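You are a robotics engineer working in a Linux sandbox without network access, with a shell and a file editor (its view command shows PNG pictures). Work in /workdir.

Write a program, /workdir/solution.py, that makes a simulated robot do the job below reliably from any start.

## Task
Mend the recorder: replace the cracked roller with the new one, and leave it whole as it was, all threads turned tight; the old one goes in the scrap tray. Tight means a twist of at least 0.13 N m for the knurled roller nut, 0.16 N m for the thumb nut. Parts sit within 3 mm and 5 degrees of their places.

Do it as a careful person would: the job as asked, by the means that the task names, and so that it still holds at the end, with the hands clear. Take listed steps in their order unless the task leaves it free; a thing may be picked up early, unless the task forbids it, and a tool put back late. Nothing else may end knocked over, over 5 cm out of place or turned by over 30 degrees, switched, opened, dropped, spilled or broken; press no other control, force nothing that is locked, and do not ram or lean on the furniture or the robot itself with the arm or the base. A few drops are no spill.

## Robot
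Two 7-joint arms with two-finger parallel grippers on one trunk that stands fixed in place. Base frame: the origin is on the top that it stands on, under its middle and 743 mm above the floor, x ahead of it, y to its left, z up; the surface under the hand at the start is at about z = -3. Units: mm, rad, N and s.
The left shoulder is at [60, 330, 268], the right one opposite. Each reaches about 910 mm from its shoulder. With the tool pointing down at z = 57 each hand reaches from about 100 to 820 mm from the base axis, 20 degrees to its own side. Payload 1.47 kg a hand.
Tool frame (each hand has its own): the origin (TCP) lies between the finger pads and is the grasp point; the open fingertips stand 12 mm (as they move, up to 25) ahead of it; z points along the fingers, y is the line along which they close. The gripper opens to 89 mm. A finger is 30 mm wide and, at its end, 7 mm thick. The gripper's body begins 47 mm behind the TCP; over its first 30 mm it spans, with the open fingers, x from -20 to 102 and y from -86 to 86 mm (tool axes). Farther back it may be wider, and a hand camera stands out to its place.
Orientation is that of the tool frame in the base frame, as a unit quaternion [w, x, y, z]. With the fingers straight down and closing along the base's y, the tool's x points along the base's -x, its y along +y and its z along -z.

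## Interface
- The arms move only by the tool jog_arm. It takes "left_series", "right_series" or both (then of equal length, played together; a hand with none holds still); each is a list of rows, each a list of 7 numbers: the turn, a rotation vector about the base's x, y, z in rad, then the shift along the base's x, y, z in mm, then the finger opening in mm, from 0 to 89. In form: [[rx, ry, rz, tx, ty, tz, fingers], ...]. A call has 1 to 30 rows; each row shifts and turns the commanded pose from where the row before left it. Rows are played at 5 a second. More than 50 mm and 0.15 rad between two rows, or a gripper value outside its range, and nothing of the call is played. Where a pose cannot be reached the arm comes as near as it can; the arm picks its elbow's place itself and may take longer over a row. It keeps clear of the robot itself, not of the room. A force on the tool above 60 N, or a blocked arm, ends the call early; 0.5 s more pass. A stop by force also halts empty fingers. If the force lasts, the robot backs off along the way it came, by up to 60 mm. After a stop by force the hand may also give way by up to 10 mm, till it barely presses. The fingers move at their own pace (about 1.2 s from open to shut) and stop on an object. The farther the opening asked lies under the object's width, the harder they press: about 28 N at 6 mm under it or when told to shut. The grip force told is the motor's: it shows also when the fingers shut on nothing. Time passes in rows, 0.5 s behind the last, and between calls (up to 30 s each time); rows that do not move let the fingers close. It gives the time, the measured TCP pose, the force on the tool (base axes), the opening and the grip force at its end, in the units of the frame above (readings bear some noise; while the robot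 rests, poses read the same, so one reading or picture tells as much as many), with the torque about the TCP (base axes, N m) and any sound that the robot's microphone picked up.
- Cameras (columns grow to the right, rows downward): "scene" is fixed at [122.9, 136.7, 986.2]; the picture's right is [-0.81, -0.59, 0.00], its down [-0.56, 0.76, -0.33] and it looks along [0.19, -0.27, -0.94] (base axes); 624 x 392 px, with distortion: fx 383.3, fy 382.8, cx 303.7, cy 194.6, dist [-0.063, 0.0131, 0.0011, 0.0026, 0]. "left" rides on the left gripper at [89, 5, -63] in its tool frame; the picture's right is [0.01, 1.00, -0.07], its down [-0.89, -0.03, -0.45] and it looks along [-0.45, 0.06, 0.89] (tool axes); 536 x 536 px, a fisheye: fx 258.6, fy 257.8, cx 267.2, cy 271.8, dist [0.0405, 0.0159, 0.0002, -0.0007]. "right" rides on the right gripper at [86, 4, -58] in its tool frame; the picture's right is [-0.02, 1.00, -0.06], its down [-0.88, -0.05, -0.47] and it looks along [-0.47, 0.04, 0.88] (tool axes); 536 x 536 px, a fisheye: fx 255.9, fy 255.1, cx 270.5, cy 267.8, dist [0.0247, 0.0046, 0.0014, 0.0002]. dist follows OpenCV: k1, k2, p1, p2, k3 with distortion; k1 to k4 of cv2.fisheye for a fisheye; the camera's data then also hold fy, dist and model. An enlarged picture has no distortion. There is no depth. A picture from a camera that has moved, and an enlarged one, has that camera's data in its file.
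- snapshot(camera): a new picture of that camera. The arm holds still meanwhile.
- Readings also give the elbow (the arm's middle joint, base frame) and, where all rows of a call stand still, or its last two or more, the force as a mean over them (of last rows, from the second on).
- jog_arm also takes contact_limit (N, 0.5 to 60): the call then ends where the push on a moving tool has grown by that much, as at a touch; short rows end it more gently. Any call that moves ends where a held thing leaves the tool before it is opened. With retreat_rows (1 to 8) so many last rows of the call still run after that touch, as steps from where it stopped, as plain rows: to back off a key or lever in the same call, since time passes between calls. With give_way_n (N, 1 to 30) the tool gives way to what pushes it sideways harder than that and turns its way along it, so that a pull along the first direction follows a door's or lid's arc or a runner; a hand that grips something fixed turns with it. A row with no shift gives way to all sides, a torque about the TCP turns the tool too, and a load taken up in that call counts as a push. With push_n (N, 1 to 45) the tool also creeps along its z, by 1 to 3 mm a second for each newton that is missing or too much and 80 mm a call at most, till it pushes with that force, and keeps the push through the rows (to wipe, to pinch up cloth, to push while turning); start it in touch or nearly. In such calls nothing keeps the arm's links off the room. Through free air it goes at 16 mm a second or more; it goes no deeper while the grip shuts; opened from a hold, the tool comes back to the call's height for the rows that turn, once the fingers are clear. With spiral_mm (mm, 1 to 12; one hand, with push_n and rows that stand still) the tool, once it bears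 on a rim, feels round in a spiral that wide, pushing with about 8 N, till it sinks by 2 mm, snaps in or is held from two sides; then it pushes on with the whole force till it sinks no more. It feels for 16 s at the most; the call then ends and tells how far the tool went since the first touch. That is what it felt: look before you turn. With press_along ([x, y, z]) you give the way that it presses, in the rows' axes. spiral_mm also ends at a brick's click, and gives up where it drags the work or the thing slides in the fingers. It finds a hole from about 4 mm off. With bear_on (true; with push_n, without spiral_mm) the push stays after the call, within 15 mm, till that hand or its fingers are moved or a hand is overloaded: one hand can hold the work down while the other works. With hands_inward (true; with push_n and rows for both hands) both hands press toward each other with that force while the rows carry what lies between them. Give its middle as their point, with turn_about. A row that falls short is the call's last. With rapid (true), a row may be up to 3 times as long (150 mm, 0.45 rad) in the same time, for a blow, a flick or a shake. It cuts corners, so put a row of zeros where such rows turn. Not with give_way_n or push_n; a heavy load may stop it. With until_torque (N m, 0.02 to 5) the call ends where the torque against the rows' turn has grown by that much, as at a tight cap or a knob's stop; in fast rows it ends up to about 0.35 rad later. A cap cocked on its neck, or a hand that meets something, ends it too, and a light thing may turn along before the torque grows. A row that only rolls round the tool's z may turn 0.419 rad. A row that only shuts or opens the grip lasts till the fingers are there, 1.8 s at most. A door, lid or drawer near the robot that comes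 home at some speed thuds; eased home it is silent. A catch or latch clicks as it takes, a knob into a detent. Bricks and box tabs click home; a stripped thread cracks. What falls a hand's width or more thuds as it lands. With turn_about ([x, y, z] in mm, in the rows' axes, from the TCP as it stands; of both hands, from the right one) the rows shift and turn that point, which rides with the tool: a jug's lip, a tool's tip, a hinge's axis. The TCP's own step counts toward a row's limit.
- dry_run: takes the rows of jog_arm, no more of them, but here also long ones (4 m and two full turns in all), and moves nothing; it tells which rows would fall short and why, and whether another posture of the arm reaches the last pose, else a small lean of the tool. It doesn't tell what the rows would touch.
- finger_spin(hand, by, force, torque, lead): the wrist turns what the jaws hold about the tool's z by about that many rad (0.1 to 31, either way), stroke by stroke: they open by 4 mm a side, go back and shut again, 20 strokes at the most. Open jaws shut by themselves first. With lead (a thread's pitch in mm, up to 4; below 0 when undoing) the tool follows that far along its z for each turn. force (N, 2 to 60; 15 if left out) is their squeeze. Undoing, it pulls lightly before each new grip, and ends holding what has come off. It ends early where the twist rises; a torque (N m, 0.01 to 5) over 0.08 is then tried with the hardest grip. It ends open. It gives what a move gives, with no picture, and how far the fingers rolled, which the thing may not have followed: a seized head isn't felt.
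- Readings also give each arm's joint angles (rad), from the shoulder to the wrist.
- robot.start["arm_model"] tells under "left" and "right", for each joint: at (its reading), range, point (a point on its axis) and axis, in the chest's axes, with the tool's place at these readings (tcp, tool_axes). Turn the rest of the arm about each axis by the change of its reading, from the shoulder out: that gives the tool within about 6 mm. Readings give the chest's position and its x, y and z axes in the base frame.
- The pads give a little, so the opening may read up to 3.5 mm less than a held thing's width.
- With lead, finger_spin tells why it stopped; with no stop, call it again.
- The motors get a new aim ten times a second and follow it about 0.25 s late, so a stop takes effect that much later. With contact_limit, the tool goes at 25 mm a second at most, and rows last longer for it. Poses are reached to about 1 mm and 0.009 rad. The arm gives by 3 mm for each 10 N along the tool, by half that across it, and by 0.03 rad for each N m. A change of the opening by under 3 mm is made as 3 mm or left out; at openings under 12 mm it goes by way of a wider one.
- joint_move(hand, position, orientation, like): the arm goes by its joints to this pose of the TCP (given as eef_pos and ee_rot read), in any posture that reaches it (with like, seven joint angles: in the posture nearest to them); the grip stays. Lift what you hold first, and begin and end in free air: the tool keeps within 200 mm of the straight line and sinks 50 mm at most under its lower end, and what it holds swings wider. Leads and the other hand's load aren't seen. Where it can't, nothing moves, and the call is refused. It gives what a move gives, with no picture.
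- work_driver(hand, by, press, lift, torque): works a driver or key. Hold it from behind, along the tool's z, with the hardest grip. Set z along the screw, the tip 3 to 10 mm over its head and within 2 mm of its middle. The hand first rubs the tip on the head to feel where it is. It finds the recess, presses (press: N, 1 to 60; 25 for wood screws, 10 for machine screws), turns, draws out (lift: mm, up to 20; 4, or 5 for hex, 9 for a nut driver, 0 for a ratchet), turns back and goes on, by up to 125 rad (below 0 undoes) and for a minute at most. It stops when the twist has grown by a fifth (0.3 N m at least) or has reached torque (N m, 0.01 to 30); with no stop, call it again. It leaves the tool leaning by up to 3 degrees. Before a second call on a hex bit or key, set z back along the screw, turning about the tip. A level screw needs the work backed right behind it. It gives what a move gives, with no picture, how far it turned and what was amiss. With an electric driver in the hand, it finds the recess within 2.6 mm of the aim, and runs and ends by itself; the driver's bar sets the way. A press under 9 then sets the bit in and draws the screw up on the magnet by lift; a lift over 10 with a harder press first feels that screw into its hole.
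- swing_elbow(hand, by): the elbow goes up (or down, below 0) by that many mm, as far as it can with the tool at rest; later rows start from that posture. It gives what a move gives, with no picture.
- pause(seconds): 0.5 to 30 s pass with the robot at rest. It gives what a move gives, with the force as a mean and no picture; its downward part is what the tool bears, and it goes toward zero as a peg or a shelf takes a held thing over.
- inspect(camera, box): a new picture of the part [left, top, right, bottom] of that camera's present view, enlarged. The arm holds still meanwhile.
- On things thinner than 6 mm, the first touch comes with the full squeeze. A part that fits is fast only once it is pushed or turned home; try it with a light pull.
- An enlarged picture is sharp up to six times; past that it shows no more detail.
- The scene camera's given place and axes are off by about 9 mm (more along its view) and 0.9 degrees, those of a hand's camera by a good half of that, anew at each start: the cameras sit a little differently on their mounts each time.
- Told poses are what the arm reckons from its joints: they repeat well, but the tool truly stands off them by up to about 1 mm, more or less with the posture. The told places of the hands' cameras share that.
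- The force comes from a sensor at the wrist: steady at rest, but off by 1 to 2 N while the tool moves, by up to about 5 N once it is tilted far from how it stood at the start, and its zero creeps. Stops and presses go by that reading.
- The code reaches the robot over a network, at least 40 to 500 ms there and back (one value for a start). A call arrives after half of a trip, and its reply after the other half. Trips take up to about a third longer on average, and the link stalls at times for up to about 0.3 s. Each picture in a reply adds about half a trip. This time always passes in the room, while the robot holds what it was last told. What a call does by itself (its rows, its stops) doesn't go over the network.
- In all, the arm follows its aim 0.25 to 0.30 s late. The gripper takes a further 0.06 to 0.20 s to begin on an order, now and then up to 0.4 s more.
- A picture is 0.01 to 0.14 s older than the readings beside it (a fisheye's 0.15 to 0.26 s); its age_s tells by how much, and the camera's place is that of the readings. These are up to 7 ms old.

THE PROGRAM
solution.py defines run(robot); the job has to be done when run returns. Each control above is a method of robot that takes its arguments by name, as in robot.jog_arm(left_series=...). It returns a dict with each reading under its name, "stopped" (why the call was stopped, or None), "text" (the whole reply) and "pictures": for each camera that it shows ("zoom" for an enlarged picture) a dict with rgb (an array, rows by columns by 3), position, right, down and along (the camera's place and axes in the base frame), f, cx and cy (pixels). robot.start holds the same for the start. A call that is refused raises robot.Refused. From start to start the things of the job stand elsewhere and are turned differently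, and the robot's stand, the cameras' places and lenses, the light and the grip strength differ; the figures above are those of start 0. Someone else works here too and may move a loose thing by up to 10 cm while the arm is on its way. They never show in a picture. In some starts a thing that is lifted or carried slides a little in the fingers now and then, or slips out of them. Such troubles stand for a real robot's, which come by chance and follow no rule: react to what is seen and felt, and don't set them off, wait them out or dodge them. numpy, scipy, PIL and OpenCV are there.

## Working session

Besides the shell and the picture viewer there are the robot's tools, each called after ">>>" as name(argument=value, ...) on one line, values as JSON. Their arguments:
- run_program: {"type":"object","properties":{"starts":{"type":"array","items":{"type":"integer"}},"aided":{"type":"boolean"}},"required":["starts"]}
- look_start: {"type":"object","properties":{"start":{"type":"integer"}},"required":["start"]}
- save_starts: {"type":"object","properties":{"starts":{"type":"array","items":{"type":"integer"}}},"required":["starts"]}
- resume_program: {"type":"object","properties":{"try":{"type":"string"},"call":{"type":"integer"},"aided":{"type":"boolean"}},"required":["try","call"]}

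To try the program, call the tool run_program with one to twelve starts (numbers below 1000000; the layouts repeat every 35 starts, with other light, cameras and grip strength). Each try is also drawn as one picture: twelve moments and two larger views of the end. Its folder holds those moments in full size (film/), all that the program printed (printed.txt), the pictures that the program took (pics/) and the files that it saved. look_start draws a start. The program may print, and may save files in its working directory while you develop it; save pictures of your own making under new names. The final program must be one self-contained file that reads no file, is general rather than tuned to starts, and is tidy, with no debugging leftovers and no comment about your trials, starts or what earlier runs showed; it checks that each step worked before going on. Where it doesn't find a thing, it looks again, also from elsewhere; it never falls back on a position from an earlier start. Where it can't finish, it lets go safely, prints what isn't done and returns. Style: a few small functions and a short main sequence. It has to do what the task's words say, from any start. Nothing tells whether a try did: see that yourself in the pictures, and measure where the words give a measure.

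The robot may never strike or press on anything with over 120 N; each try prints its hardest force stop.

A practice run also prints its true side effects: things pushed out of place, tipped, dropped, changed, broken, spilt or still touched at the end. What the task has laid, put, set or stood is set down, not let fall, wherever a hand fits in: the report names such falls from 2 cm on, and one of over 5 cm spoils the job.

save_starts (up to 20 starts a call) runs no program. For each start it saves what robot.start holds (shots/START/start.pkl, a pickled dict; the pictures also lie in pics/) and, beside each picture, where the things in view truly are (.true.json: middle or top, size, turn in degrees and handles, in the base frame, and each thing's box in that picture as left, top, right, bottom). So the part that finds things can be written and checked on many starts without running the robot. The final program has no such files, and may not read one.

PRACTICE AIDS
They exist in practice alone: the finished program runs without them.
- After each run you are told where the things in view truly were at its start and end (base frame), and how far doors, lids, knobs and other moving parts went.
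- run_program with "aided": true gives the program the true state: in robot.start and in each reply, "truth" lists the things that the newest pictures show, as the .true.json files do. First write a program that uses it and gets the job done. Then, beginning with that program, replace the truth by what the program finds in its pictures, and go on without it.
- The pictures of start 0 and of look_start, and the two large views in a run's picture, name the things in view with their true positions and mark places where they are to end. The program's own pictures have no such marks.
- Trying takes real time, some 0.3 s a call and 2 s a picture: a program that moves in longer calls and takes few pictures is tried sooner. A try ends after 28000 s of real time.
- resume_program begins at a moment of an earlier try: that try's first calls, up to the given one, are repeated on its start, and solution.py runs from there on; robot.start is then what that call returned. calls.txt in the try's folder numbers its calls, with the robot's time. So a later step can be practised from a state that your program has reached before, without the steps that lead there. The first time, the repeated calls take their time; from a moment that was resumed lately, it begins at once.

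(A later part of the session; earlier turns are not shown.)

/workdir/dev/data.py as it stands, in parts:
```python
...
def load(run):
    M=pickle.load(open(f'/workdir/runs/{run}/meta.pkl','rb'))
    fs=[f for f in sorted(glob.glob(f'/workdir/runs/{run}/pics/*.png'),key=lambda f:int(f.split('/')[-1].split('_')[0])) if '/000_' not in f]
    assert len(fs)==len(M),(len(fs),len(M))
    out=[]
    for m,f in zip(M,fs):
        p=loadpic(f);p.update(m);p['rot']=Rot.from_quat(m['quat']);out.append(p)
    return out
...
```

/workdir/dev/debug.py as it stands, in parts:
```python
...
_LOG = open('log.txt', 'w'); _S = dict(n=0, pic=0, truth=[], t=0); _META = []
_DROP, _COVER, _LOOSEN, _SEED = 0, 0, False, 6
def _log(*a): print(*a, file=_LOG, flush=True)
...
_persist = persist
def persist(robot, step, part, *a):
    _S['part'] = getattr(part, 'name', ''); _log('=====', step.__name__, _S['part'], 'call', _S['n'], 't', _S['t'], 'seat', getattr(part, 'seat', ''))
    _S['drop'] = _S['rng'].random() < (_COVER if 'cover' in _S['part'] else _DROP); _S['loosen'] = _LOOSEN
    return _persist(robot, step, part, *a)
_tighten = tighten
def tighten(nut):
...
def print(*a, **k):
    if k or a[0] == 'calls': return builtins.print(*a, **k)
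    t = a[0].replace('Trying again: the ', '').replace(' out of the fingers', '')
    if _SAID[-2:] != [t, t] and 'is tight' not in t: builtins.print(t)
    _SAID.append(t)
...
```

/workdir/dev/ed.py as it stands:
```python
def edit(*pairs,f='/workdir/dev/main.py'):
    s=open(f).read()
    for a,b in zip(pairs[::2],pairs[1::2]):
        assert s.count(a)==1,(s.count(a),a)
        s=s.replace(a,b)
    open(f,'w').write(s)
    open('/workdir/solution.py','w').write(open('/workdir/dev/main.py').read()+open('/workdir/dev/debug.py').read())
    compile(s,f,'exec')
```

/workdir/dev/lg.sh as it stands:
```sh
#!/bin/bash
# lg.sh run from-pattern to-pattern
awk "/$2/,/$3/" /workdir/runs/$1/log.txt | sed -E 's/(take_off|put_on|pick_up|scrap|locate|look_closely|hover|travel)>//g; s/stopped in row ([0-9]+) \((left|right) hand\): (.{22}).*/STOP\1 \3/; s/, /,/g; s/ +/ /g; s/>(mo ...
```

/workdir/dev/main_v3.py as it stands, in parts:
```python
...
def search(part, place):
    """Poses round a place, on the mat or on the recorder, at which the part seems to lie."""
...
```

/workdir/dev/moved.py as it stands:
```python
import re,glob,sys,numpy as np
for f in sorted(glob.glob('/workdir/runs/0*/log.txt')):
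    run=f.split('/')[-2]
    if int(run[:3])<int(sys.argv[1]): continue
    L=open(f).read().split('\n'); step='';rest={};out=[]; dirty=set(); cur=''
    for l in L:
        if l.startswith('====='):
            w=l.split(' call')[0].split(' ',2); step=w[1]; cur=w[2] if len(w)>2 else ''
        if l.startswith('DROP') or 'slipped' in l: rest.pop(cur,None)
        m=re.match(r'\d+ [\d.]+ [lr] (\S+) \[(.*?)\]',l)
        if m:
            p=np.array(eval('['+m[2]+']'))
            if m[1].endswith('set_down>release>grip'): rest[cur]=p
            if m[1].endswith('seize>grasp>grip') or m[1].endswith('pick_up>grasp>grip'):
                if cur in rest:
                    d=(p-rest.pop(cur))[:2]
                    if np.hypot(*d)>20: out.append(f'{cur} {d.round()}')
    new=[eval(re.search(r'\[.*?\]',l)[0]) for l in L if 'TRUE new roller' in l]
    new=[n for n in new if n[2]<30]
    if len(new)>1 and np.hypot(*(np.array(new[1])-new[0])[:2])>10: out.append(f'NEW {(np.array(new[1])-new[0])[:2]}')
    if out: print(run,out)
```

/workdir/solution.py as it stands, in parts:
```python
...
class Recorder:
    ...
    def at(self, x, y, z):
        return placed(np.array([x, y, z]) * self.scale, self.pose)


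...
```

>>> run_program(starts=[152,153,154,155,156,157,158,159,160,161,162,163], aided=true)

```text
start 152: the program ran to its end; ended at 1140 s after 656 calls; force stops 0; side effects: none; picture: runs/030_start152/film.png
truly, at the start (base frame, mm): new roller middle [428.0, -115.0, 18.0], turned 15.0 degrees; head cover middle [285.0, 102.0, 104.0], turned -77.0 degrees; thumb nut middle [270.0, 167.0, 123.0], turned -77.0 degrees; thumb nut middle [301.0, 37.0, 123.0], turned -77.0 degrees; scrap tray top [505.0, -137.0, 14.0], turned 103.0 degrees; scrap tray middle [505.0, -137.0, 21.0], turned 103.0 degrees; leaflet middle [652.0, -67.0, 132.0], turned -77.0 degrees; recorder middle [332.0, 113.0, 67.0], turned -77.0 degrees; recorder work board middle [337.0, 114.0, 5.0], turned -77.0 degrees
truly, at the end (base frame, mm): new roller middle [292.0, 75.0, 84.0], turned -65.0 degrees; head cover middle [286.0, 101.0, 104.0], turned -77.0 degrees; thumb nut middle [270.0, 167.0, 123.0], turned 6.0 degrees; thumb nut middle [301.0, 37.0, 123.0], turned -60.0 degrees; cracked roller middle [507.0, -138.0, 22.0], turned 3.0 degrees; scrap tray top [505.0, -137.0, 14.0], turned 103.0 degrees; recorder middle [332.0, 113.0, 67.0], turned -77.0 degrees; scrap tray middle [505.0, -137.0, 21.0], turned 103.0 degrees; recorder work board middle [337.0, 114.0, 5.0], turned -77.0 degrees
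truly, parts that move: snare drum third tension screw turns from 0 (shut) to 360 (open) degrees: -0 at the start, -0 to -0 on the way, -0 at the end; snare drum second tension screw turns from 0 (shut) to 360 (open) degrees: -0 at the start, -0 to -0 on the way, -0 at the end; snare drum fourth tension screw turns from 0 (shut) to 360 (open) degrees: -0 at the start, -0 to -0 on the way, -0 at the end
The recorder is mended.
calls 656 t 1139.7 real 2539

start 153: the program ran to its end; ended at 1219 s after 627 calls; force stops 0; side effects: none; picture: runs/030_start153/film.png
truly, at the start (base frame, mm): new roller middle [398.0, -175.0, 14.0], turned -68.0 degrees; head cover middle [285.0, 64.0, 105.0], turned -85.0 degrees; thumb nut middle [278.0, 135.0, 125.0], turned -85.0 degrees; thumb nut middle [292.0, -6.0, 125.0], turned -85.0 degrees; scrap tray top [471.0, -224.0, 9.0], turned 80.0 degrees; scrap tray middle [471.0, -224.0, 16.0], turned 80.0 degrees; leaflet middle [628.0, -154.0, 127.0], turned -85.0 degrees; recorder middle [336.0, 69.0, 66.0], turned -85.0 degrees; recorder work board middle [341.0, 70.0, 0.0], turned -85.0 degrees
truly, at the end (base frame, mm): new roller middle [287.0, 36.0, 83.0], turned -137.0 degrees; head cover middle [285.0, 64.0, 105.0], turned -85.0 degrees; thumb nut middle [278.0, 135.0, 125.0], turned -23.0 degrees; thumb nut middle [291.0, -5.0, 125.0], turned -38.0 degrees; cracked roller middle [472.0, -224.0, 18.0], turned -5.0 degrees; scrap tray top [471.0, -224.0, 9.0], turned 80.0 degrees; scrap tray middle [471.0, -224.0, 16.0], turned 80.0 degrees; leaflet middle [628.0, -154.0, 127.0], turned -85.0 degrees; recorder middle [335.0, 70.0, 66.0], turned -85.0 degrees
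truly, parts that move: snare drum second tension screw turns from 0 (shut) to 360 (open) degrees: -0 at the start, -0 to -0 on the way, -0 at the end; snare drum third tension screw turns from 0 (shut) to 360 (open) degrees: -0 at the start, -0 to -0 on the way, -0 at the end; snare drum fourth tension screw turns from 0 (shut) to 360 (open) degrees: -0 at the start, -0 to -0 on the way, -0 at the end; music stand desk turns from 0 (shut) to 55 (open) degrees: 0 at the start, 0 to 0 on the way, 0 at the end
The recorder is mended.
calls 627 t 1218.5 real 2584

start 154: the program ran to its end; ended at 1222 s after 681 calls; force stops 0; side effects: none; picture: runs/030_start154/film.png
truly, at the start (base frame, mm): new roller middle [340.0, -198.0, 16.0], turned -8.0 degrees; head cover middle [277.0, 59.0, 108.0], turned -94.0 degrees; thumb nut middle [282.0, 130.0, 128.0], turned -94.0 degrees; thumb nut middle [272.0, -13.0, 128.0], turned -94.0 degrees; scrap tray top [407.0, -253.0, 11.0], turned 87.0 degrees; scrap tray middle [407.0, -253.0, 18.0], turned 87.0 degrees; leaflet middle [579.0, -214.0, 128.0], turned -94.0 degrees; recorder middle [329.0, 55.0, 69.0], turned -94.0 degrees; recorder work board middle [333.0, 54.0, 2.0], turned -94.0 degrees
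truly, at the end (base frame, mm): new roller middle [275.0, 29.0, 86.0], turned -78.0 degrees; head cover middle [278.0, 57.0, 108.0], turned -94.0 degrees; thumb nut middle [282.0, 129.0, 128.0], turned -22.0 degrees; thumb nut middle [272.0, -13.0, 128.0], turned -23.0 degrees; cracked roller middle [406.0, -255.0, 20.0], turned -14.0 degrees; scrap tray top [407.0, -253.0, 11.0], turned 87.0 degrees; scrap tray middle [407.0, -253.0, 18.0], turned 87.0 degrees; leaflet middle [579.0, -214.0, 128.0], turned -94.0 degrees; music stand desk middle [731.0, -606.0, 258.0], turned to 0.0 degrees (shut 0.0, open 55.0); snare drum second tension screw middle [345.0, 618.0, -41.0], turned to -0.0 degrees (shut 0.0, open 360.0)
truly, parts that move: music stand desk turns from 0 (shut) to 55 (open) degrees: 0 at the start, 0 to 0 on the way, 0 at the end; snare drum second tension screw turns from 0 (shut) to 360 (open) degrees: -0 at the start, -0 to -0 on the way, -0 at the end; snare drum third tension screw turns from 0 (shut) to 360 (open) degrees: -0 at the start, -0 to -0 on the way, -0 at the end; snare drum fourth tension screw turns from 0 (shut) to 360 (open) degrees: -0 at the start, -0 to -0 on the way, -0 at the end
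The recorder is mended.
calls 681 t 1222.4 real 2777

start 155: the program ran to its end; ended at 991 s after 620 calls; force stops 0; side effects: none; picture: runs/030_start155/film.png
truly, at the start (base frame, mm): new roller middle [375.0, -236.0, 17.0], turned -81.0 degrees; head cover middle [321.0, 42.0, 108.0], turned -98.0 degrees; thumb nut middle [331.0, 112.0, 128.0], turned -98.0 degrees; thumb nut middle [312.0, -27.0, 128.0], turned -98.0 degrees; scrap tray top [438.0, -256.0, 13.0], turned 80.0 degrees; recorder middle [372.0, 35.0, 69.0], turned -98.0 degrees; scrap tray middle [438.0, -256.0, 19.0], turned 80.0 degrees; leaflet middle [606.0, -248.0, 130.0], turned -98.0 degrees; recorder work board middle [376.0, 35.0, 3.0], turned -98.0 degrees
truly, at the end (base frame, mm): new roller middle [317.0, 13.0, 87.0], turned -171.0 degrees; head cover middle [321.0, 41.0, 108.0], turned -98.0 degrees; thumb nut middle [330.0, 111.0, 128.0], turned -83.0 degrees; thumb nut middle [312.0, -28.0, 128.0], turned -80.0 degrees; cracked roller middle [441.0, -257.0, 21.0], turned -7.0 degrees; scrap tray top [438.0, -256.0, 13.0], turned 80.0 degrees; scrap tray middle [438.0, -256.0, 19.0], turned 80.0 degrees; leaflet middle [606.0, -248.0, 130.0], turned -98.0 degrees; snare drum second tension screw middle [422.0, 597.0, -39.0], turned to -0.0 degrees (shut 0.0, open 360.0)
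truly, parts that move: snare drum second tension screw turns from 0 (shut) to 360 (open) degrees: -0 at the start, -0 to -0 on the way, -0 at the end; snare drum third tension screw turns from 0 (shut) to 360 (open) degrees: -0 at the start, -0 to -0 on the way, -0 at the end; snare drum fourth tension screw turns from 0 (shut) to 360 (open) degrees: -0 at the start, -0 to -0 on the way, -0 at the end; music stand desk turns from 0 (shut) to 55 (open) degrees: 0 at the start, 0 to 0 on the way, 0 at the end
The recorder is mended.
calls 620 t 990.9 real 2310

start 156: the program ran to its end; ended at 1168 s after 727 calls; force stops 0; side effects: none; picture: runs/030_start156/film.png
truly, at the start (base frame, mm): new roller middle [351.0, -250.0, 11.0], turned 50.0 degrees; head cover middle [301.0, 28.0, 110.0], turned -95.0 degrees; thumb nut middle [307.0, 104.0, 131.0], turned -95.0 degrees; thumb nut middle [294.0, -48.0, 131.0], turned -95.0 degrees; scrap tray top [439.0, -308.0, 6.0], turned 99.0 degrees; recorder middle [356.0, 23.0, 67.0], turned -95.0 degrees; recorder work board middle [361.0, 23.0, -4.0], turned -95.0 degrees; scrap tray middle [439.0, -308.0, 13.0], turned 99.0 degrees; leaflet middle [603.0, -249.0, 123.0], turned -95.0 degrees
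truly, at the end (base frame, mm): new roller middle [297.0, -4.0, 86.0], turned -19.0 degrees; head cover middle [300.0, 28.0, 110.0], turned -95.0 degrees; thumb nut middle [307.0, 104.0, 131.0], turned -16.0 degrees; thumb nut middle [293.0, -48.0, 131.0], turned 171.0 degrees; cracked roller middle [440.0, -307.0, 15.0], turned -15.0 degrees; scrap tray top [439.0, -308.0, 6.0], turned 99.0 degrees; scrap tray middle [439.0, -308.0, 13.0], turned 99.0 degrees; leaflet middle [603.0, -249.0, 123.0], turned -95.0 degrees; snare drum second tension screw middle [380.0, 586.0, -46.0], turned to -0.0 degrees (shut 0.0, open 360.0)
truly, parts that move: snare drum second tension screw turns from 0 (shut) to 360 (open) degrees: -0 at the start, -0 to -0 on the way, -0 at the end; snare drum third tension screw turns from 0 (shut) to 360 (open) degrees: -0 at the start, -0 to -0 on the way, -0 at the end; snare drum fourth tension screw turns from 0 (shut) to 360 (open) degrees: -0 at the start, -0 to -0 on the way, -0 at the end; music stand desk turns from 0 (shut) to 55 (open) degrees: 0 at the start, 0 to 0 on the way, 0 at the end
The recorder is mended.
calls 727 t 1168.4 real 2569

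start 157: the program ran to its end; ended at 1174 s after 693 calls; force stops 0; side effects: none; picture: runs/030_start157/film.png
truly, at the start (base frame, mm): new roller middle [422.0, -102.0, 10.0], turned -74.0 degrees; head cover middle [317.0, 123.0, 97.0], turned -84.0 degrees; thumb nut middle [310.0, 189.0, 115.0], turned -84.0 degrees; thumb nut middle [324.0, 56.0, 115.0], turned -84.0 degrees; scrap tray top [500.0, -157.0, 6.0], turned 97.0 degrees; recorder middle [365.0, 128.0, 59.0], turned -84.0 degrees; recorder work board middle [370.0, 128.0, -4.0], turned -84.0 degrees; scrap tray middle [500.0, -157.0, 12.0], turned 97.0 degrees; leaflet middle [659.0, -93.0, 123.0], turned -84.0 degrees
truly, at the end (base frame, mm): new roller middle [321.0, 93.0, 76.0], turned -114.0 degrees; head cover middle [318.0, 121.0, 97.0], turned -84.0 degrees; thumb nut middle [311.0, 188.0, 115.0], turned -128.0 degrees; thumb nut middle [325.0, 55.0, 115.0], turned -25.0 degrees; cracked roller middle [501.0, -158.0, 14.0], turned 7.0 degrees; scrap tray top [500.0, -157.0, 6.0], turned 97.0 degrees; recorder middle [366.0, 127.0, 59.0], turned -84.0 degrees; scrap tray middle [500.0, -157.0, 12.0], turned 97.0 degrees; recorder work board middle [370.0, 128.0, -4.0], turned -84.0 degrees
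truly, parts that move: snare drum third tension screw turns from 0 (shut) to 360 (open) degrees: -0 at the start, -0 to -0 on the way, -0 at the end; snare drum second tension screw turns from 0 (shut) to 360 (open) degrees: -0 at the start, -0 to -0 on the way, -0 at the end; music stand desk turns from 0 (shut) to 55 (open) degrees: 0 at the start, 0 to 0 on the way, 0 at the end
The recorder is mended.
calls 693 t 1173.9 real 2650

start 158: the program ran to its end; ended at 1241 s after 619 calls; force stops 0; side effects: none; picture: runs/030_start158/film.png
truly, at the start (base frame, mm): new roller middle [365.0, -148.0, 20.0], turned 5.0 degrees; head cover middle [297.0, 80.0, 121.0], turned -99.0 degrees; thumb nut middle [310.0, 156.0, 143.0], turned -99.0 degrees; thumb nut middle [285.0, 3.0, 143.0], turned -99.0 degrees; scrap tray top [410.0, -237.0, 15.0], turned 63.0 degrees; recorder middle [353.0, 70.0, 78.0], turned -99.0 degrees; recorder work board middle [358.0, 70.0, 5.0], turned -99.0 degrees; leaflet middle [579.0, -220.0, 132.0], turned -99.0 degrees; scrap tray middle [410.0, -237.0, 22.0], turned 63.0 degrees
truly, at the end (base frame, mm): new roller middle [293.0, 47.0, 97.0], turned -175.0 degrees; head cover middle [298.0, 79.0, 121.0], turned -99.0 degrees; thumb nut middle [310.0, 157.0, 143.0], turned 9.0 degrees; thumb nut middle [285.0, 3.0, 143.0], turned 19.0 degrees; cracked roller middle [411.0, -238.0, 24.0], turned -30.0 degrees; scrap tray top [410.0, -237.0, 15.0], turned 63.0 degrees; scrap tray middle [410.0, -237.0, 22.0], turned 63.0 degrees; leaflet middle [579.0, -220.0, 132.0], turned -99.0 degrees; music stand desk middle [695.0, -623.0, 261.0], turned to 0.0 degrees (shut 0.0, open 55.0); recorder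 middle [353.0, 71.0, 78.0], turned -99.0 degrees; snare drum second tension screw middle [419.0, 630.0, -37.0], turned to -0.0 degrees (shut 0.0, open 360.0)
truly, parts that move: music stand desk turns from 0 (shut) to 55 (open) degrees: 0 at the start, 0 to 0 on the way, 0 at the end; snare drum second tension screw turns from 0 (shut) to 360 (open) degrees: -0 at the start, -0 to -0 on the way, -0 at the end; snare drum third tension screw turns from 0 (shut) to 360 (open) degrees: -0 at the start, -0 to -0 on the way, -0 at the end; snare drum fourth tension screw turns from 0 (shut) to 360 (open) degrees: -0 at the start, -0 to -0 on the way, -0 at the end
The recorder is mended.
calls 619 t 1241.2 real 2747

start 159: the program ran to its end; ended at 1173 s after 686 calls; force stops 0; side effects: none; picture: runs/030_start159/film.png
truly, at the start (base frame, mm): new roller middle [351.0, -228.0, 17.0], turned -135.0 degrees; head cover middle [310.0, 18.0, 115.0], turned -101.0 degrees; thumb nut middle [324.0, 93.0, 137.0], turned -101.0 degrees; thumb nut middle [295.0, -57.0, 137.0], turned -101.0 degrees; scrap tray top [406.0, -296.0, 12.0], turned 77.0 degrees; leaflet middle [580.0, -289.0, 129.0], turned -101.0 degrees; scrap tray middle [406.0, -296.0, 18.0], turned 77.0 degrees; recorder middle [364.0, 7.0, 73.0], turned -101.0 degrees; recorder work board middle [368.0, 7.0, 2.0], turned -101.0 degrees
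truly, at the end (base frame, mm): new roller middle [304.0, -15.0, 92.0], turned 36.0 degrees; head cover middle [310.0, 16.0, 115.0], turned -101.0 degrees; thumb nut middle [324.0, 91.0, 137.0], turned 49.0 degrees; thumb nut middle [295.0, -59.0, 137.0], turned 8.0 degrees; cracked roller middle [407.0, -298.0, 21.0], turned -21.0 degrees; scrap tray top [406.0, -296.0, 12.0], turned 77.0 degrees; scrap tray middle [406.0, -296.0, 18.0], turned 77.0 degrees; leaflet middle [580.0, -289.0, 129.0], turned -101.0 degrees; snare drum second tension screw middle [447.0, 565.0, -40.0], turned to -0.0 degrees (shut 0.0, open 360.0); music stand desk middle [684.0, -697.0, 258.0], turned to 0.0 degrees (shut 0.0, open 55.0)
truly, parts that move: music stand desk turns from 0 (shut) to 55 (open) degrees: 0 at the start, 0 to 0 on the way, 0 at the end; snare drum second tension screw turns from 0 (shut) to 360 (open) degrees: -0 at the start, -0 to -0 on the way, -0 at the end; snare drum third tension screw turns from 0 (shut) to 360 (open) degrees: -0 at the start, -0 to -0 on the way, -0 at the end; snare drum fourth tension screw turns from 0 (shut) to 360 (open) degrees: -0 at the start, -0 to -0 on the way, -0 at the end
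right hand did not get to [303. -18. 139.].
The recorder is mended.
calls 686 t 1172.7 real 2556

start 160: the program ran to its end; ended at 1114 s after 659 calls; force stops 0; side effects: none; picture: runs/030_start160/film.png
truly, at the start (base frame, mm): new roller middle [436.0, -88.0, 14.0], turned 91.0 degrees; head cover middle [287.0, 135.0, 103.0], turned -77.0 degrees; thumb nut middle [272.0, 202.0, 122.0], turned -77.0 degrees; thumb nut middle [302.0, 68.0, 122.0], turned -77.0 degrees; scrap tray top [515.0, -133.0, 10.0], turned 89.0 degrees; recorder middle [336.0, 146.0, 65.0], turned -77.0 degrees; recorder work board middle [341.0, 147.0, 0.0], turned -77.0 degrees; scrap tray middle [515.0, -133.0, 18.0], turned 89.0 degrees; leaflet middle [654.0, -38.0, 127.0], turned -77.0 degrees
truly, at the end (base frame, mm): new roller middle [293.0, 106.0, 82.0], turned 53.0 degrees; head cover middle [287.0, 134.0, 103.0], turned -77.0 degrees; thumb nut middle [272.0, 202.0, 122.0], turned -167.0 degrees; thumb nut middle [302.0, 68.0, 122.0], turned -35.0 degrees; cracked roller middle [517.0, -134.0, 19.0], turned 3.0 degrees; scrap tray top [515.0, -133.0, 10.0], turned 89.0 degrees; recorder middle [335.0, 146.0, 65.0], turned -77.0 degrees; recorder work board middle [340.0, 147.0, 0.0], turned -77.0 degrees; scrap tray middle [515.0, -133.0, 18.0], turned 89.0 degrees
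truly, parts that move: snare drum third tension screw turns from 0 (shut) to 360 (open) degrees: -0 at the start, -0 to -0 on the way, -0 at the end; snare drum second tension screw turns from 0 (shut) to 360 (open) degrees: -0 at the start, -0 to -0 on the way, -0 at the end; music stand desk turns from 0 (shut) to 55 (open) degrees: 0 at the start, 0 to 0 on the way, 0 at the end
The recorder is mended.
calls 659 t 1113.9 real 2572

start 161: the program ran to its end; ended at 1143 s after 603 calls; force stops 0; side effects: none; picture: runs/030_start161/film.png
truly, at the start (base frame, mm): new roller middle [333.0, -221.0, 19.0], turned 4.0 degrees; head cover middle [251.0, 32.0, 118.0], turned -92.0 degrees; thumb nut middle [254.0, 108.0, 139.0], turned -92.0 degrees; thumb nut middle [249.0, -44.0, 139.0], turned -92.0 degrees; scrap tray top [418.0, -285.0, 14.0], turned 85.0 degrees; leaflet middle [568.0, -228.0, 132.0], turned -92.0 degrees; scrap tray middle [418.0, -285.0, 21.0], turned 85.0 degrees; recorder middle [306.0, 30.0, 75.0], turned -92.0 degrees; recorder work board middle [311.0, 30.0, 5.0], turned -92.0 degrees
truly, at the end (base frame, mm): new roller middle [251.0, 0.0, 94.0], turned -86.0 degrees; head cover middle [251.0, 32.0, 117.0], turned -92.0 degrees; thumb nut middle [254.0, 109.0, 139.0], turned 77.0 degrees; thumb nut middle [249.0, -44.0, 139.0], turned 171.0 degrees; cracked roller middle [418.0, -285.0, 23.0], turned -2.0 degrees; scrap tray top [418.0, -285.0, 14.0], turned 85.0 degrees; scrap tray middle [418.0, -285.0, 21.0], turned 85.0 degrees; leaflet middle [568.0, -228.0, 132.0], turned -92.0 degrees; snare drum second tension screw middle [299.0, 593.0, -37.0], turned to -0.0 degrees (shut 0.0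, open 360.0); music stand desk middle [735.0, -614.0, 261.0], turned to 0.0 degrees (shut 0.0, open 55.0); snare drum third tension screw middle [498.0, 587.0, -37.0], turned to -0.0 degrees (shut 0.0, open 360.0)
truly, parts that move: music stand desk turns from 0 (shut) to 55 (open) degrees: 0 at the start, 0 to 0 on the way, 0 at the end; snare drum second tension screw turns from 0 (shut) to 360 (open) degrees: -0 at the start, -0 to -0 on the way, -0 at the end; snare drum third tension screw turns from 0 (shut) to 360 (open) degrees: -0 at the start, -0 to -0 on the way, -0 at the end; snare drum fourth tension screw turns from 0 (shut) to 360 (open) degrees: -0 at the start, -0 to -0 on the way, -0 at the end
The recorder is mended.
calls 603 t 1143.2 real 2435

start 162: the program ran to its end; ended at 1200 s after 653 calls; force stops 0; side effects: none; picture: runs/030_start162/film.png
truly, at the start (base frame, mm): new roller middle [333.0, -247.0, 18.0], turned 141.0 degrees; head cover middle [273.0, 22.0, 110.0], turned -95.0 degrees; thumb nut middle [279.0, 94.0, 130.0], turned -95.0 degrees; thumb nut middle [267.0, -49.0, 130.0], turned -95.0 degrees; scrap tray top [404.0, -283.0, 14.0], turned 95.0 degrees; scrap tray middle [404.0, -283.0, 21.0], turned 95.0 degrees; leaflet middle [571.0, -255.0, 130.0], turned -95.0 degrees; recorder middle [325.0, 18.0, 71.0], turned -95.0 degrees; recorder work board middle [329.0, 18.0, 3.0], turned -95.0 degrees
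truly, at the end (base frame, mm): new roller middle [270.0, -8.0, 88.0], turned -37.0 degrees; head cover middle [272.0, 22.0, 110.0], turned -95.0 degrees; thumb nut middle [279.0, 93.0, 130.0], turned -34.0 degrees; thumb nut middle [266.0, -49.0, 130.0], turned -61.0 degrees; cracked roller middle [406.0, -284.0, 22.0], turned -5.0 degrees; scrap tray top [404.0, -283.0, 14.0], turned 95.0 degrees; scrap tray middle [404.0, -283.0, 21.0], turned 95.0 degrees; leaflet middle [571.0, -255.0, 130.0], turned -95.0 degrees; snare drum second tension screw middle [349.0, 581.0, -39.0], turned to -0.0 degrees (shut 0.0, open 360.0); music stand desk middle [717.0, -649.0, 259.0], turned to 0.0 degrees (shut 0.0, open 55.0)
truly, parts that move: music stand desk turns from 0 (shut) to 55 (open) degrees: 0 at the start, 0 to 0 on the way, 0 at the end; snare drum second tension screw turns from 0 (shut) to 360 (open) degrees: -0 at the start, -0 to -0 on the way, -0 at the end; snare drum third tension screw turns from 0 (shut) to 360 (open) degrees: -0 at the start, -0 to -0 on the way, -0 at the end; snare drum fourth tension screw turns from 0 (shut) to 360 (open) degrees: -0 at the start, -0 to -0 on the way, -0 at the end; microphone stand boom turns from 0 (shut) to 50 (open) degrees: -0 at the start, -0 to -0 on the way, -0 at the end
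The recorder is mended.
calls 653 t 1200.0 real 2597

start 163: the program ran to its end; ended at 1165 s after 680 calls; force stops 0; side effects: none; picture: runs/030_start163/film.png
truly, at the start (base frame, mm): new roller middle [443.0, -135.0, 12.0], turned 20.0 degrees; head cover middle [307.0, 121.0, 111.0], turned -80.0 degrees; thumb nut middle [294.0, 197.0, 132.0], turned -80.0 degrees; thumb nut middle [320.0, 45.0, 132.0], turned -80.0 degrees; scrap tray top [516.0, -104.0, 7.0], turned 93.0 degrees; recorder middle [362.0, 131.0, 68.0], turned -80.0 degrees; recorder work board middle [366.0, 131.0, -3.0], turned -80.0 degrees; scrap tray middle [516.0, -104.0, 14.0], turned 93.0 degrees; leaflet middle [670.0, -69.0, 123.0], turned -80.0 degrees
truly, at the end (base frame, mm): new roller middle [313.0, 89.0, 87.0], turned -74.0 degrees; head cover middle [306.0, 121.0, 111.0], turned -80.0 degrees; thumb nut middle [294.0, 196.0, 132.0], turned 96.0 degrees; thumb nut middle [320.0, 45.0, 132.0], turned -171.0 degrees; cracked roller middle [520.0, -101.0, 16.0], turned 10.0 degrees; scrap tray top [516.0, -104.0, 7.0], turned 93.0 degrees; recorder middle [362.0, 130.0, 68.0], turned -80.0 degrees; recorder work board middle [366.0, 131.0, -3.0], turned -80.0 degrees
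truly, parts that move: snare drum third tension screw turns from 0 (shut) to 360 (open) degrees: -0 at the start, -0 to -0 on the way, -0 at the end; snare drum second tension screw turns from 0 (shut) to 360 (open) degrees: -0 at the start, -0 to -0 on the way, -0 at the end; snare drum fourth tension screw turns from 0 (shut) to 360 (open) degrees: -0 at the start, -0 to -0 on the way, -0 at the end; microphone stand boom turns from 0 (shut) to 50 (open) degrees: -0 at the start, -0 to -0 on the way, -0 at the end
new roller slipped.
new roller had to be turned over.
The recorder is mended.
calls 680 t 1165.1 real 2570
```

```bash
cd /workdir && dev/lg.sh 030_start159 "===== put_on new" "===== put_on washer" | grep -B8 -A2 "TROUBLE" | cut -c1-160; python3 dev/moved.py 30; cat > dev/scores.py <<'E'
import pickle,glob,sys,collections,numpy as np
np.set_printoptions(precision=2,suppress=True,linewidth=200)
R=collections.defaultdict(list)
for r in sys.argv[1:]:
  for f in glob.glob(f'/workdir/runs/{r}_*/meta.pkl'):
    for m in pickle.load(open(f,'rb')):
        w=[k for k in ('survey','calibrate','identify','sight_pin','check_hold','look_closely') if k in m['where']][0]
        R[(w,(m['part'] or '').replace('left ','').replace('right ',''))].append((m['score'],f.split('/')[-2][9:],m['pic']))
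for k,v in sorted(R.items()):
    v.sort(); print(k,len(v),'med %.2f'%np.median([x[0] for x in v]),' '.join('%.2f(%s#%d)'%x for x in v[:4]))
E
python3 dev/scores.py 030; grep -c "spiral\|since the first touch" runs/030*/log.txt | cut -d: -f2 | tr '\n' ' '
```

```text
304 check_hold>spot>best_fit>scout>look [191,237,376,400] (536,536)
 TRUE new roller [304.0,-15.0,127.0] yaw 16.0 tilt 0 [118.0,136.0]
 fit 48 [304.66 -15.03 135.79] d [ 0.52 -0.71 -0.7 ] ang [81.5 -0.2 0. ] score 0.81
305 548.2 r slide_home>feel [303.3,-18.5,127.8] tl [0 3] j7 -0.283 op 34.0 F [-0.2,1.5,-1.5] Mz 0.01 STOP11 the force on the tool 
306 550.8 r slide_home [303.6,-18.4,117.6] tl [0 3] j7 -0.312 op 34.0 F [-0.4,0.9,-0.3] Mz 0.01
307 568.8 r slide_home [303.1,-18.5,111.0] tl [ 9 11] j7 -0.351 op 34.0 F [11.1,3.9,3.2] Mz -0.03 the right tool went since the first touch: [-0.7,-0.2,0.0]
308 570.5 r release [303.1,-18.4,110.9] tl [10 13] j7 -0.353 op 42.8 F [-0.2,-0.1,0.1] Mz 0.0
309 571.3 r move>steer [296.8,-21.2,143.7] tl [ -5 -10] j7 -0.278 op 42.8 F [-0.1,0.0,-0.3] Mz 0.0
TROUBLE the right hand did not get to [303. -18. 139.]
310 572.4 r seize>move>steer [293.8,-23.3,184.0] tl [-8 -9] j7 -0.23 op 42.8 F [-0.3,-0.1,-0.1] Mz -0.01
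311 573.3 r seize>move>steer [302.9,-14.8,185.3] tl [-1 -6] j7 -0.234 op 42.8 F [0.0,-0.1,-0.1] Mz 0.0
030_start152 ['washer [12. 63.]']
030_start154 ['right thumb nut [-42.  36.]']
030_start156 ['roller nut [-45.  27.]']
030_start158 ['right thumb nut [-47.  23.]']
030_start162 ['NEW [-40.  70.]']
030_start163 ['NEW [-70.  26.]']
('calibrate', '') 288 med 0.70 0.49(158#4) 0.50(154#4) 0.51(161#4) 0.52(159#4)
('check_hold', 'head cover') 54 med 0.63 0.55(161#75) 0.55(159#89) 0.56(159#85) 0.57(159#86)
('check_hold', 'new roller') 54 med 0.77 0.72(163#56) 0.72(156#45) 0.73(159#56) 0.73(156#46)
('check_hold', 'roller nut') 50 med 0.59 0.53(154#64) 0.53(155#68) 0.54(154#63) 0.54(155#67)
('check_hold', 'thumb nut') 100 med 0.61 0.53(158#86) 0.53(154#86) 0.54(158#87) 0.54(158#84)
('check_hold', 'washer') 52 med 0.66 0.53(158#56) 0.55(158#57) 0.58(156#56) 0.60(156#54)
('identify', 'new roller') 42 med 0.39 0.16(162#46) 0.16(162#42) 0.17(162#40) 0.19(162#38)
('identify', 'roller nut') 3 med 0.50 0.32(156#67) 0.50(156#66) 0.88(156#65)
('identify', 'thumb nut') 6 med 0.51 0.31(154#94) 0.33(158#94) 0.48(158#93) 0.55(154#93)
('identify', 'washer') 1 med 0.73 0.73(152#53)
('look_closely', 'cracked roller') 24 med 0.63 0.57(156#39) 0.58(155#39) 0.58(162#52) 0.59(163#39)
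('look_closely', 'head cover') 48 med 0.69 0.47(153#74) 0.54(155#76) 0.55(159#31) 0.55(153#31)
('look_closely', 'new roller') 41 med 0.85 0.71(163#49) 0.77(163#60) 0.78(158#38) 0.78(158#44)
('look_closely', 'roller nut') 49 med 0.78 0.19(156#64) 0.70(157#32) 0.70(157#67) 0.72(161#67)
('look_closely', 'thumb nut') 96 med 0.82 0.74(158#29) 0.74(158#88) 0.74(158#27) 0.75(158#28)
('look_closely', 'washer') 48 med 0.84 0.74(159#68) 0.78(158#58) 0.78(161#34) 0.79(158#53)
('sight_pin', 'head cover') 72 med 0.71 0.55(158#70) 0.58(158#72) 0.60(160#75) 0.62(161#70)
('sight_pin', 'new roller') 42 med 0.71 0.47(156#41) 0.56(157#42) 0.58(154#41) 0.60(159#51)
('sight_pin', 'roller nut') 36 med 0.69 0.40(152#62) 0.43(159#71) 0.44(162#74) 0.55(163#71)
('sight_pin', 'thumb nut') 72 med 0.84 0.74(154#89) 0.77(158#89) 0.77(160#91) 0.78(152#90)
('sight_pin', 'washer') 36 med 0.78 0.68(156#51) 0.69(156#50) 0.71(160#53) 0.72(159#60)
('survey', '') 12 med 0.65 0.61(158#1) 0.61(155#1) 0.62(163#1) 0.62(157#1)
1 1 1 1 1 1 0 1 0 2 0 1 
```

```bash
cd /workdir && for s in 159 157; do grep "=====\|TRUE recorder \|TRUE knurled\|TRUE cracked\|TRUE nylon" runs/030_start$s/log.txt | sed -E 's/ +/ /g; s/call.*seat//; s/yaw.*//' | cut -c1-70 | tr '\n' '|'; echo; echo; done; grep "unscrew\|screw_down" runs/030_start159/log.txt | grep "stroke\|grasp" | sed -E 's/.*>(stroke|grasp)>[a-z]+ /\1 /; s/tl.*F/F/; s/, /,/g' | cut -c1-60 | head -36
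```

```text
 TRUE recorder [364.0, 7.0, 73.0] | TRUE recorder work board [368.0, 7.0, 2.0] |===== get_bearings  |===== take_off right thumb nut  [294.77 -57.27 143.44 -0.19 0. 0. ]|===== take_off left thumb nut  [323.99 92.85 143.44 -0.19 0. 0. ]| TRUE recorder work board [368.0, 6.0, 2.0] |===== take_off head cover  [309.38 17.79 129.62 -0.19 0. 0. ]|===== take_off roller nut  [303.31 -13.37 117.81 -0.19 0. 0. ]| TRUE nylon washer [304.0, -14.0, 104.0] | TRUE knurled roller nut [304.0, -14.0, 113.0] | TRUE cracked roller [304.0, -14.0, 92.0] | TRUE knurled roller nut [540.0, 289.0, 14.0] |===== take_off washer  [303.31 -13.37 106.21 -0.19 0. 0. ]| TRUE nylon washer [548.0, 334.0, 10.0] |===== locate new roller  [304.31 -12.84 101.65 -0.19 0. 0. ]|===== scrap cracked roller  [304.31 -12.84 101.65 -0.19 0. 0. ]| TRUE cracked roller [407.0, -298.0, 21.0] |===== put_on new roller  [304.31 -12.84 101.65 -0.19 0. 0. ]| TRUE recorder [364.0, 6.0, 73.0] |===== put_on washer  [303.31 -13.37 106.21 -0.19 0. 0. ]| TRUE nylon washer [304.0, -15.0, 129.0] | TRUE nylon washer [304.0, -14.0, 121.0] | TRUE nylon washer [304.0, -14.0, 104.0] |===== put_on roller nut  [303.31 -13.37 117.81 -0.19 0. 0. ]| TRUE knurled roller nut [305.0, -14.0, 131.0] | TRUE knurled roller nut [305.0, -14.0, 130.0] | TRUE knurled roller nut [303.0, -14.0, 124.0] | TRUE knurled roller nut [303.0, -14.0, 123.0] | TRUE nylon washer [304.0, -15.0, 104.0] | TRUE knurled roller nut [304.0, -14.0, 113.0] |===== put_on head cover  [309.38 17.79 129.62 -0.19 0. 0. ]|===== put_on left thumb nut  [323.99 92.85 143.44 -0.19 0. 0. ]| TRUE recorder work board [369.0, 6.0, 2.0] |===== put_on right thumb nut  [294.77 -57.27 143.44 -0.19 0. 0. ]|

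 TRUE recorder [365.0, 128.0, 59.0] | TRUE recorder work board [370.0, 128.0, -4.0] |===== get_bearings  |===== take_off right thumb nut  [323.74 55.26 121.54 0.1 0. 0. ]|===== take_off left thumb nut  [309.9 188.73 121.54 0.1 0. 0. ]| TRUE recorder [365.0, 127.0, 59.0] |===== take_off head cover  [316.82 121.99 109.42 0.1 0. 0. ]|===== take_off roller nut  [319.7 94.29 99.05 0.1 0. 0. ]| TRUE nylon washer [320.0, 94.0, 87.0] | TRUE knurled roller nut [320.0, 94.0, 94.0] | TRUE cracked roller [320.0, 94.0, 76.0] | TRUE knurled roller nut [441.0, 409.0, 7.0] |===== take_off washer  [319.7 94.29 88.87 0.1 0. 0. ]| TRUE nylon washer [437.0, 447.0, 4.0] |===== locate new roller  [320.03 94.84 84.48 0.1 0. 0. ]|===== scrap cracked roller  [320.03 94.84 84.48 0.1 0. 0. ]| TRUE cracked roller [501.0, -158.0, 14.0] |===== put_on new roller  [320.03 94.84 84.48 0.1 0. 0. ]|===== put_on washer  [319.7 94.29 88.87 0.1 0. 0. ]| TRUE nylon washer [320.0, 93.0, 111.0] | TRUE nylon washer [320.0, 94.0, 103.0] | TRUE nylon washer [320.0, 94.0, 87.0] |===== put_on roller nut  [319.7 94.29 99.05 0.1 0. 0. ]| TRUE knurled roller nut [320.0, 94.0, 113.0] | TRUE knurled roller nut [320.0, 93.0, 105.0] | TRUE knurled roller nut [320.0, 94.0, 94.0] |===== put_on head cover  [316.82 121.99 109.42 0.1 0. 0. ]|===== put_on left thumb nut  [309.9 188.73 121.54 0.1 0. 0. ]| TRUE recorder [366.0, 127.0, 59.0] |===== put_on right thumb nut  [323.74 55.26 121.54 0.1 0. 0. ]|

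grasp [295.3,-57.0,156.9] F [-0.3,1.3,0.3] Mz 0.03
stroke [295.2,-57.4,157.8] F [-1.7,-1.0,-3.2] Mz 0.02
grasp [295.5,-57.1,158.4] F [-0.3,0.0,0.3] Mz 0.01
stroke [295.2,-57.3,159.4] F [-1.6,-1.4,-2.9] Mz 0.02
grasp [295.6,-56.9,159.6] F [-0.1,0.3,0.3] Mz 0.0
stroke [295.2,-57.5,160.7] F [-2.8,0.0,2.1] Mz 0.01
grasp [295.5,-57.0,159.8] F [0.2,0.1,0.1] Mz 0.01
stroke [295.4,-57.6,160.7] F [-2.9,-0.3,-0.9] Mz 0.03
grasp [295.2,-57.1,161.4] F [-0.3,0.3,-0.1] Mz 0.01
stroke [295.1,-57.1,162.2] F [-0.9,0.7,2.3] Mz 0.02
grasp [295.4,-57.0,161.2] F [-0.3,1.2,0.0] Mz 0.01
stroke [295.2,-57.6,162.1] F [-2.1,-0.5,-0.3] Mz 0.0
grasp [295.4,-57.2,161.7] F [-0.1,1.3,0.3] Mz 0.0
stroke [295.4,-57.6,162.8] F [-1.6,-1.2,0.0] Mz 0.03
grasp [296.1,-57.2,162.6] F [0.1,0.4,0.1] Mz 0.02
stroke [295.7,-57.4,164.3] F [-0.4,-0.4,-0.4] Mz 0.02
grasp [324.5,92.8,156.8] F [-0.5,2.8,1.1] Mz 0.03
stroke [324.5,92.8,157.8] F [-2.9,3.8,0.0] Mz 0.02
grasp [324.4,92.7,158.0] F [-0.1,1.8,0.4] Mz 0.0
stroke [324.5,92.8,159.0] F [-4.0,3.5,3.8] Mz -0.01
grasp [324.2,92.5,158.4] F [-0.7,2.9,0.9] Mz 0.01
stroke [324.3,92.7,159.5] F [-2.8,3.9,1.8] Mz -0.01
grasp [324.9,92.7,160.3] F [0.0,1.9,1.9] Mz 0.0
stroke [324.7,92.4,161.3] F [0.2,1.2,0.4] Mz 0.03
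grasp [324.5,92.7,161.9] F [-0.4,2.0,0.7] Mz 0.0
stroke [324.6,92.6,162.8] F [-0.1,1.2,0.5] Mz 0.01
grasp [324.1,92.3,161.4] F [-0.3,2.0,0.3] Mz 0.01
stroke [324.1,93.0,162.3] F [-3.1,4.6,5.3] Mz 0.0
grasp [324.3,92.5,162.2] F [-0.1,1.6,0.4] Mz 0.0
stroke [324.4,92.6,163.0] F [0.9,0.8,0.1] Mz 0.03
grasp [324.5,92.6,163.5] F [-0.4,1.7,0.4] Mz -0.01
stroke [324.9,92.0,163.9] F [-0.3,1.3,0.0] Mz 0.01
grasp [303.7,-13.7,134.0] F [-0.4,3.1,0.8] Mz 0.07
stroke [303.7,-13.5,134.8] F [-1.8,4.7,6.0] Mz -0.01
grasp [303.7,-13.9,133.1] F [0.0,2.8,0.7] Mz 0.0
stroke [303.6,-13.8,134.3] F [1.8,4.9,-0.1] Mz 0.01
```

View /workdir/runs/026_start111/film.png

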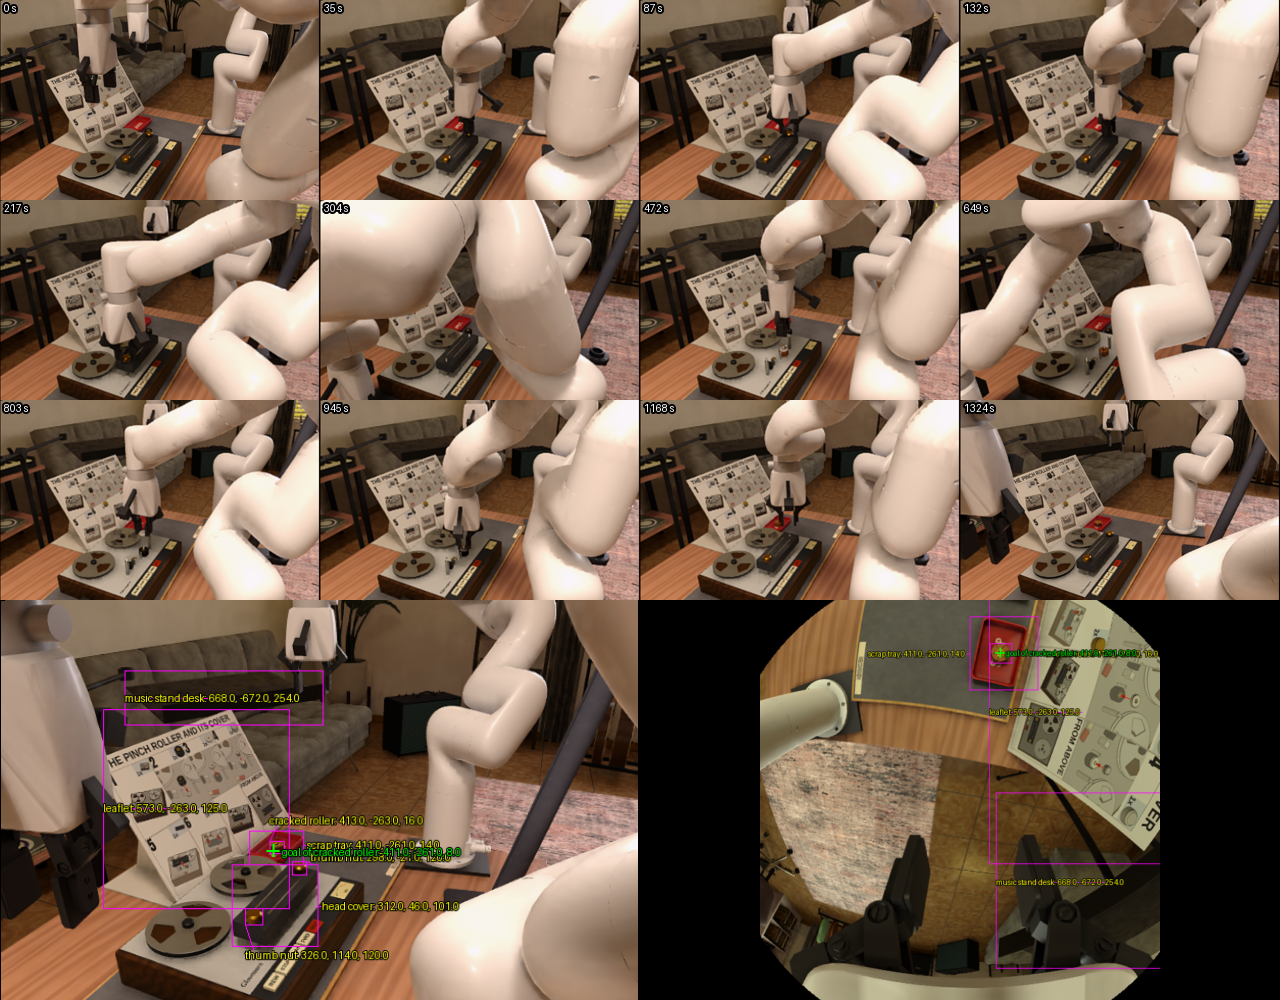

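```bash
cd /workdir && cat > dev/side.py <<'E'
import re,glob,sys,numpy as np
np.set_printoptions(precision=1,suppress=True,linewidth=200,sign=' ',floatmode='fixed')
F=lambda l: np.array(eval(re.search(r' F (\[.*?\])',l)[1]))
for f in sorted(glob.glob(f'/workdir/runs/{sys.argv[1]}*/log.txt')):
    L=[l for l in open(f) if ' op ' in l and ' l ' in l]; out=[]
    for key in ('regrip>move','unscrew>regrip>grasp','unscrew>stroke','screw_down>regrip>grasp','screw_down>stroke','tighten>stroke'):
        v=np.array([F(l)[:2] for l in L if key in l]); out.append(f'{v.mean(0)}±{v.std(0).mean():.1f}')
    print(f.split('/')[-2][9:],*out)
E
python3 dev/side.py 030
```

```text
152 [ 0.6  0.0]±0.2 [ 0.2 -0.5]±1.3 [ 0.5 -0.3]±1.4 [ 0.9 -0.0]±1.0 [ 0.6 -0.4]±1.4 [ 1.0 -0.1]±0.6
153 [ 0.2  0.2]±0.2 [ 0.5 -0.3]±0.9 [ 0.3  1.1]±1.4 [ 0.2  0.4]±0.6 [ 0.6 -0.3]±1.0 [ 0.0  0.2]±0.3
154 [ 0.1 -0.1]±0.2 [-0.0  0.2]±0.9 [-0.7  0.7]±1.9 [ 0.3  0.0]±0.7 [ 0.3  0.0]±1.0 [-0.2 -0.1]±1.1
155 [-0.1 -0.3]±0.3 [ 0.3 -0.9]±1.0 [ 0.1  0.0]±1.4 [ 1.2  0.1]±0.7 [ 1.3  0.3]±1.5 [-1.1 -0.8]±0.6
156 [-0.3 -0.0]±0.3 [ 0.1 -0.5]±1.0 [ 0.3  0.5]±1.6 [ 0.4  0.2]±0.7 [ 0.1  0.1]±1.2 [-0.3 -0.3]±0.6
157 [-0.3  0.4]±0.3 [-0.3  1.6]±0.6 [ 0.1  0.7]±1.2 [-0.6  0.6]±1.1 [-0.9  1.0]±2.0 [ 0.0  1.2]±1.0
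158 [ 0.0 -0.1]±0.2 [ 0.0  0.4]±0.7 [-0.1 -0.0]±1.0 [ 0.1 -0.2]±0.5 [-0.3 -0.2]±0.9 [-0.7 -0.1]±0.6
159 [ 0.1  0.2]±0.2 [-0.2  1.7]±0.6 [-0.8  1.7]±2.0 [-0.3  0.4]±0.8 [ 1.0  0.1]±1.2 [-0.0  0.3]±0.5
160 [-0.1 -0.5]±0.2 [-0.1  0.2]±0.7 [-0.3  0.5]±1.5 [ 0.4 -0.2]±1.2 [ 0.5 -0.8]±1.7 [-0.1 -0.8]±0.3
161 [ 0.6 -0.4]±0.4 [-0.1 -1.7]±0.6 [ 0.4 -0.4]±1.1 [ 0.2 -1.1]±0.9 [ 0.9 -1.2]±1.4 [ 0.5 -0.4]±0.8
162 [-0.0  0.2]±0.2 [ 0.1 -0.0]±0.7 [-0.1  1.0]±1.6 [ 0.3  0.5]±0.9 [ 0.3  0.5]±1.2 [ 1.5  0.6]±1.3
163 [ 0.5  0.2]±0.2 [ 0.5  0.1]±0.9 [-0.3 -0.0]±1.3 [ 1.8  1.1]±0.5 [ 1.0  0.8]±1.2 [ 0.5  0.2]±0.3
```

```bash
cd /workdir/dev && python3 - <<'E'
from ed import edit
edit('''    return _persist(robot, step, part, *a)
''','''    if _STRAY and step is take_off and _S['part'] == 'right thumb nut':
        rng = _S['rng']; lo, hi = [((78, 190), (104, 290)), ((104, 240), (116, 270)), ((143, 236), (183, 272)), ((143, 276), (183, 310))][rng.integers(4)]
        xy = rng.uniform(lo, hi); rest = part.rest.copy(); part.rest[:2] = part.hand.recorder.at(*xy, 0)[:2]; builtins.print('stray', xy.round())
        _persist(robot, step, part); part.rest, part.pose = rest, rest.copy(); return
    return _persist(robot, step, part, *a)
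''','_DROP, _COVER,','_STRAY = True\n_DROP, _COVER,',f='/workdir/dev/debug.py')
E
grep -n "_STRAY" ../solution.py
```

```text
931:_STRAY = True
986:    if _STRAY and step is take_off and _S['part'] == 'right thumb nut':
```

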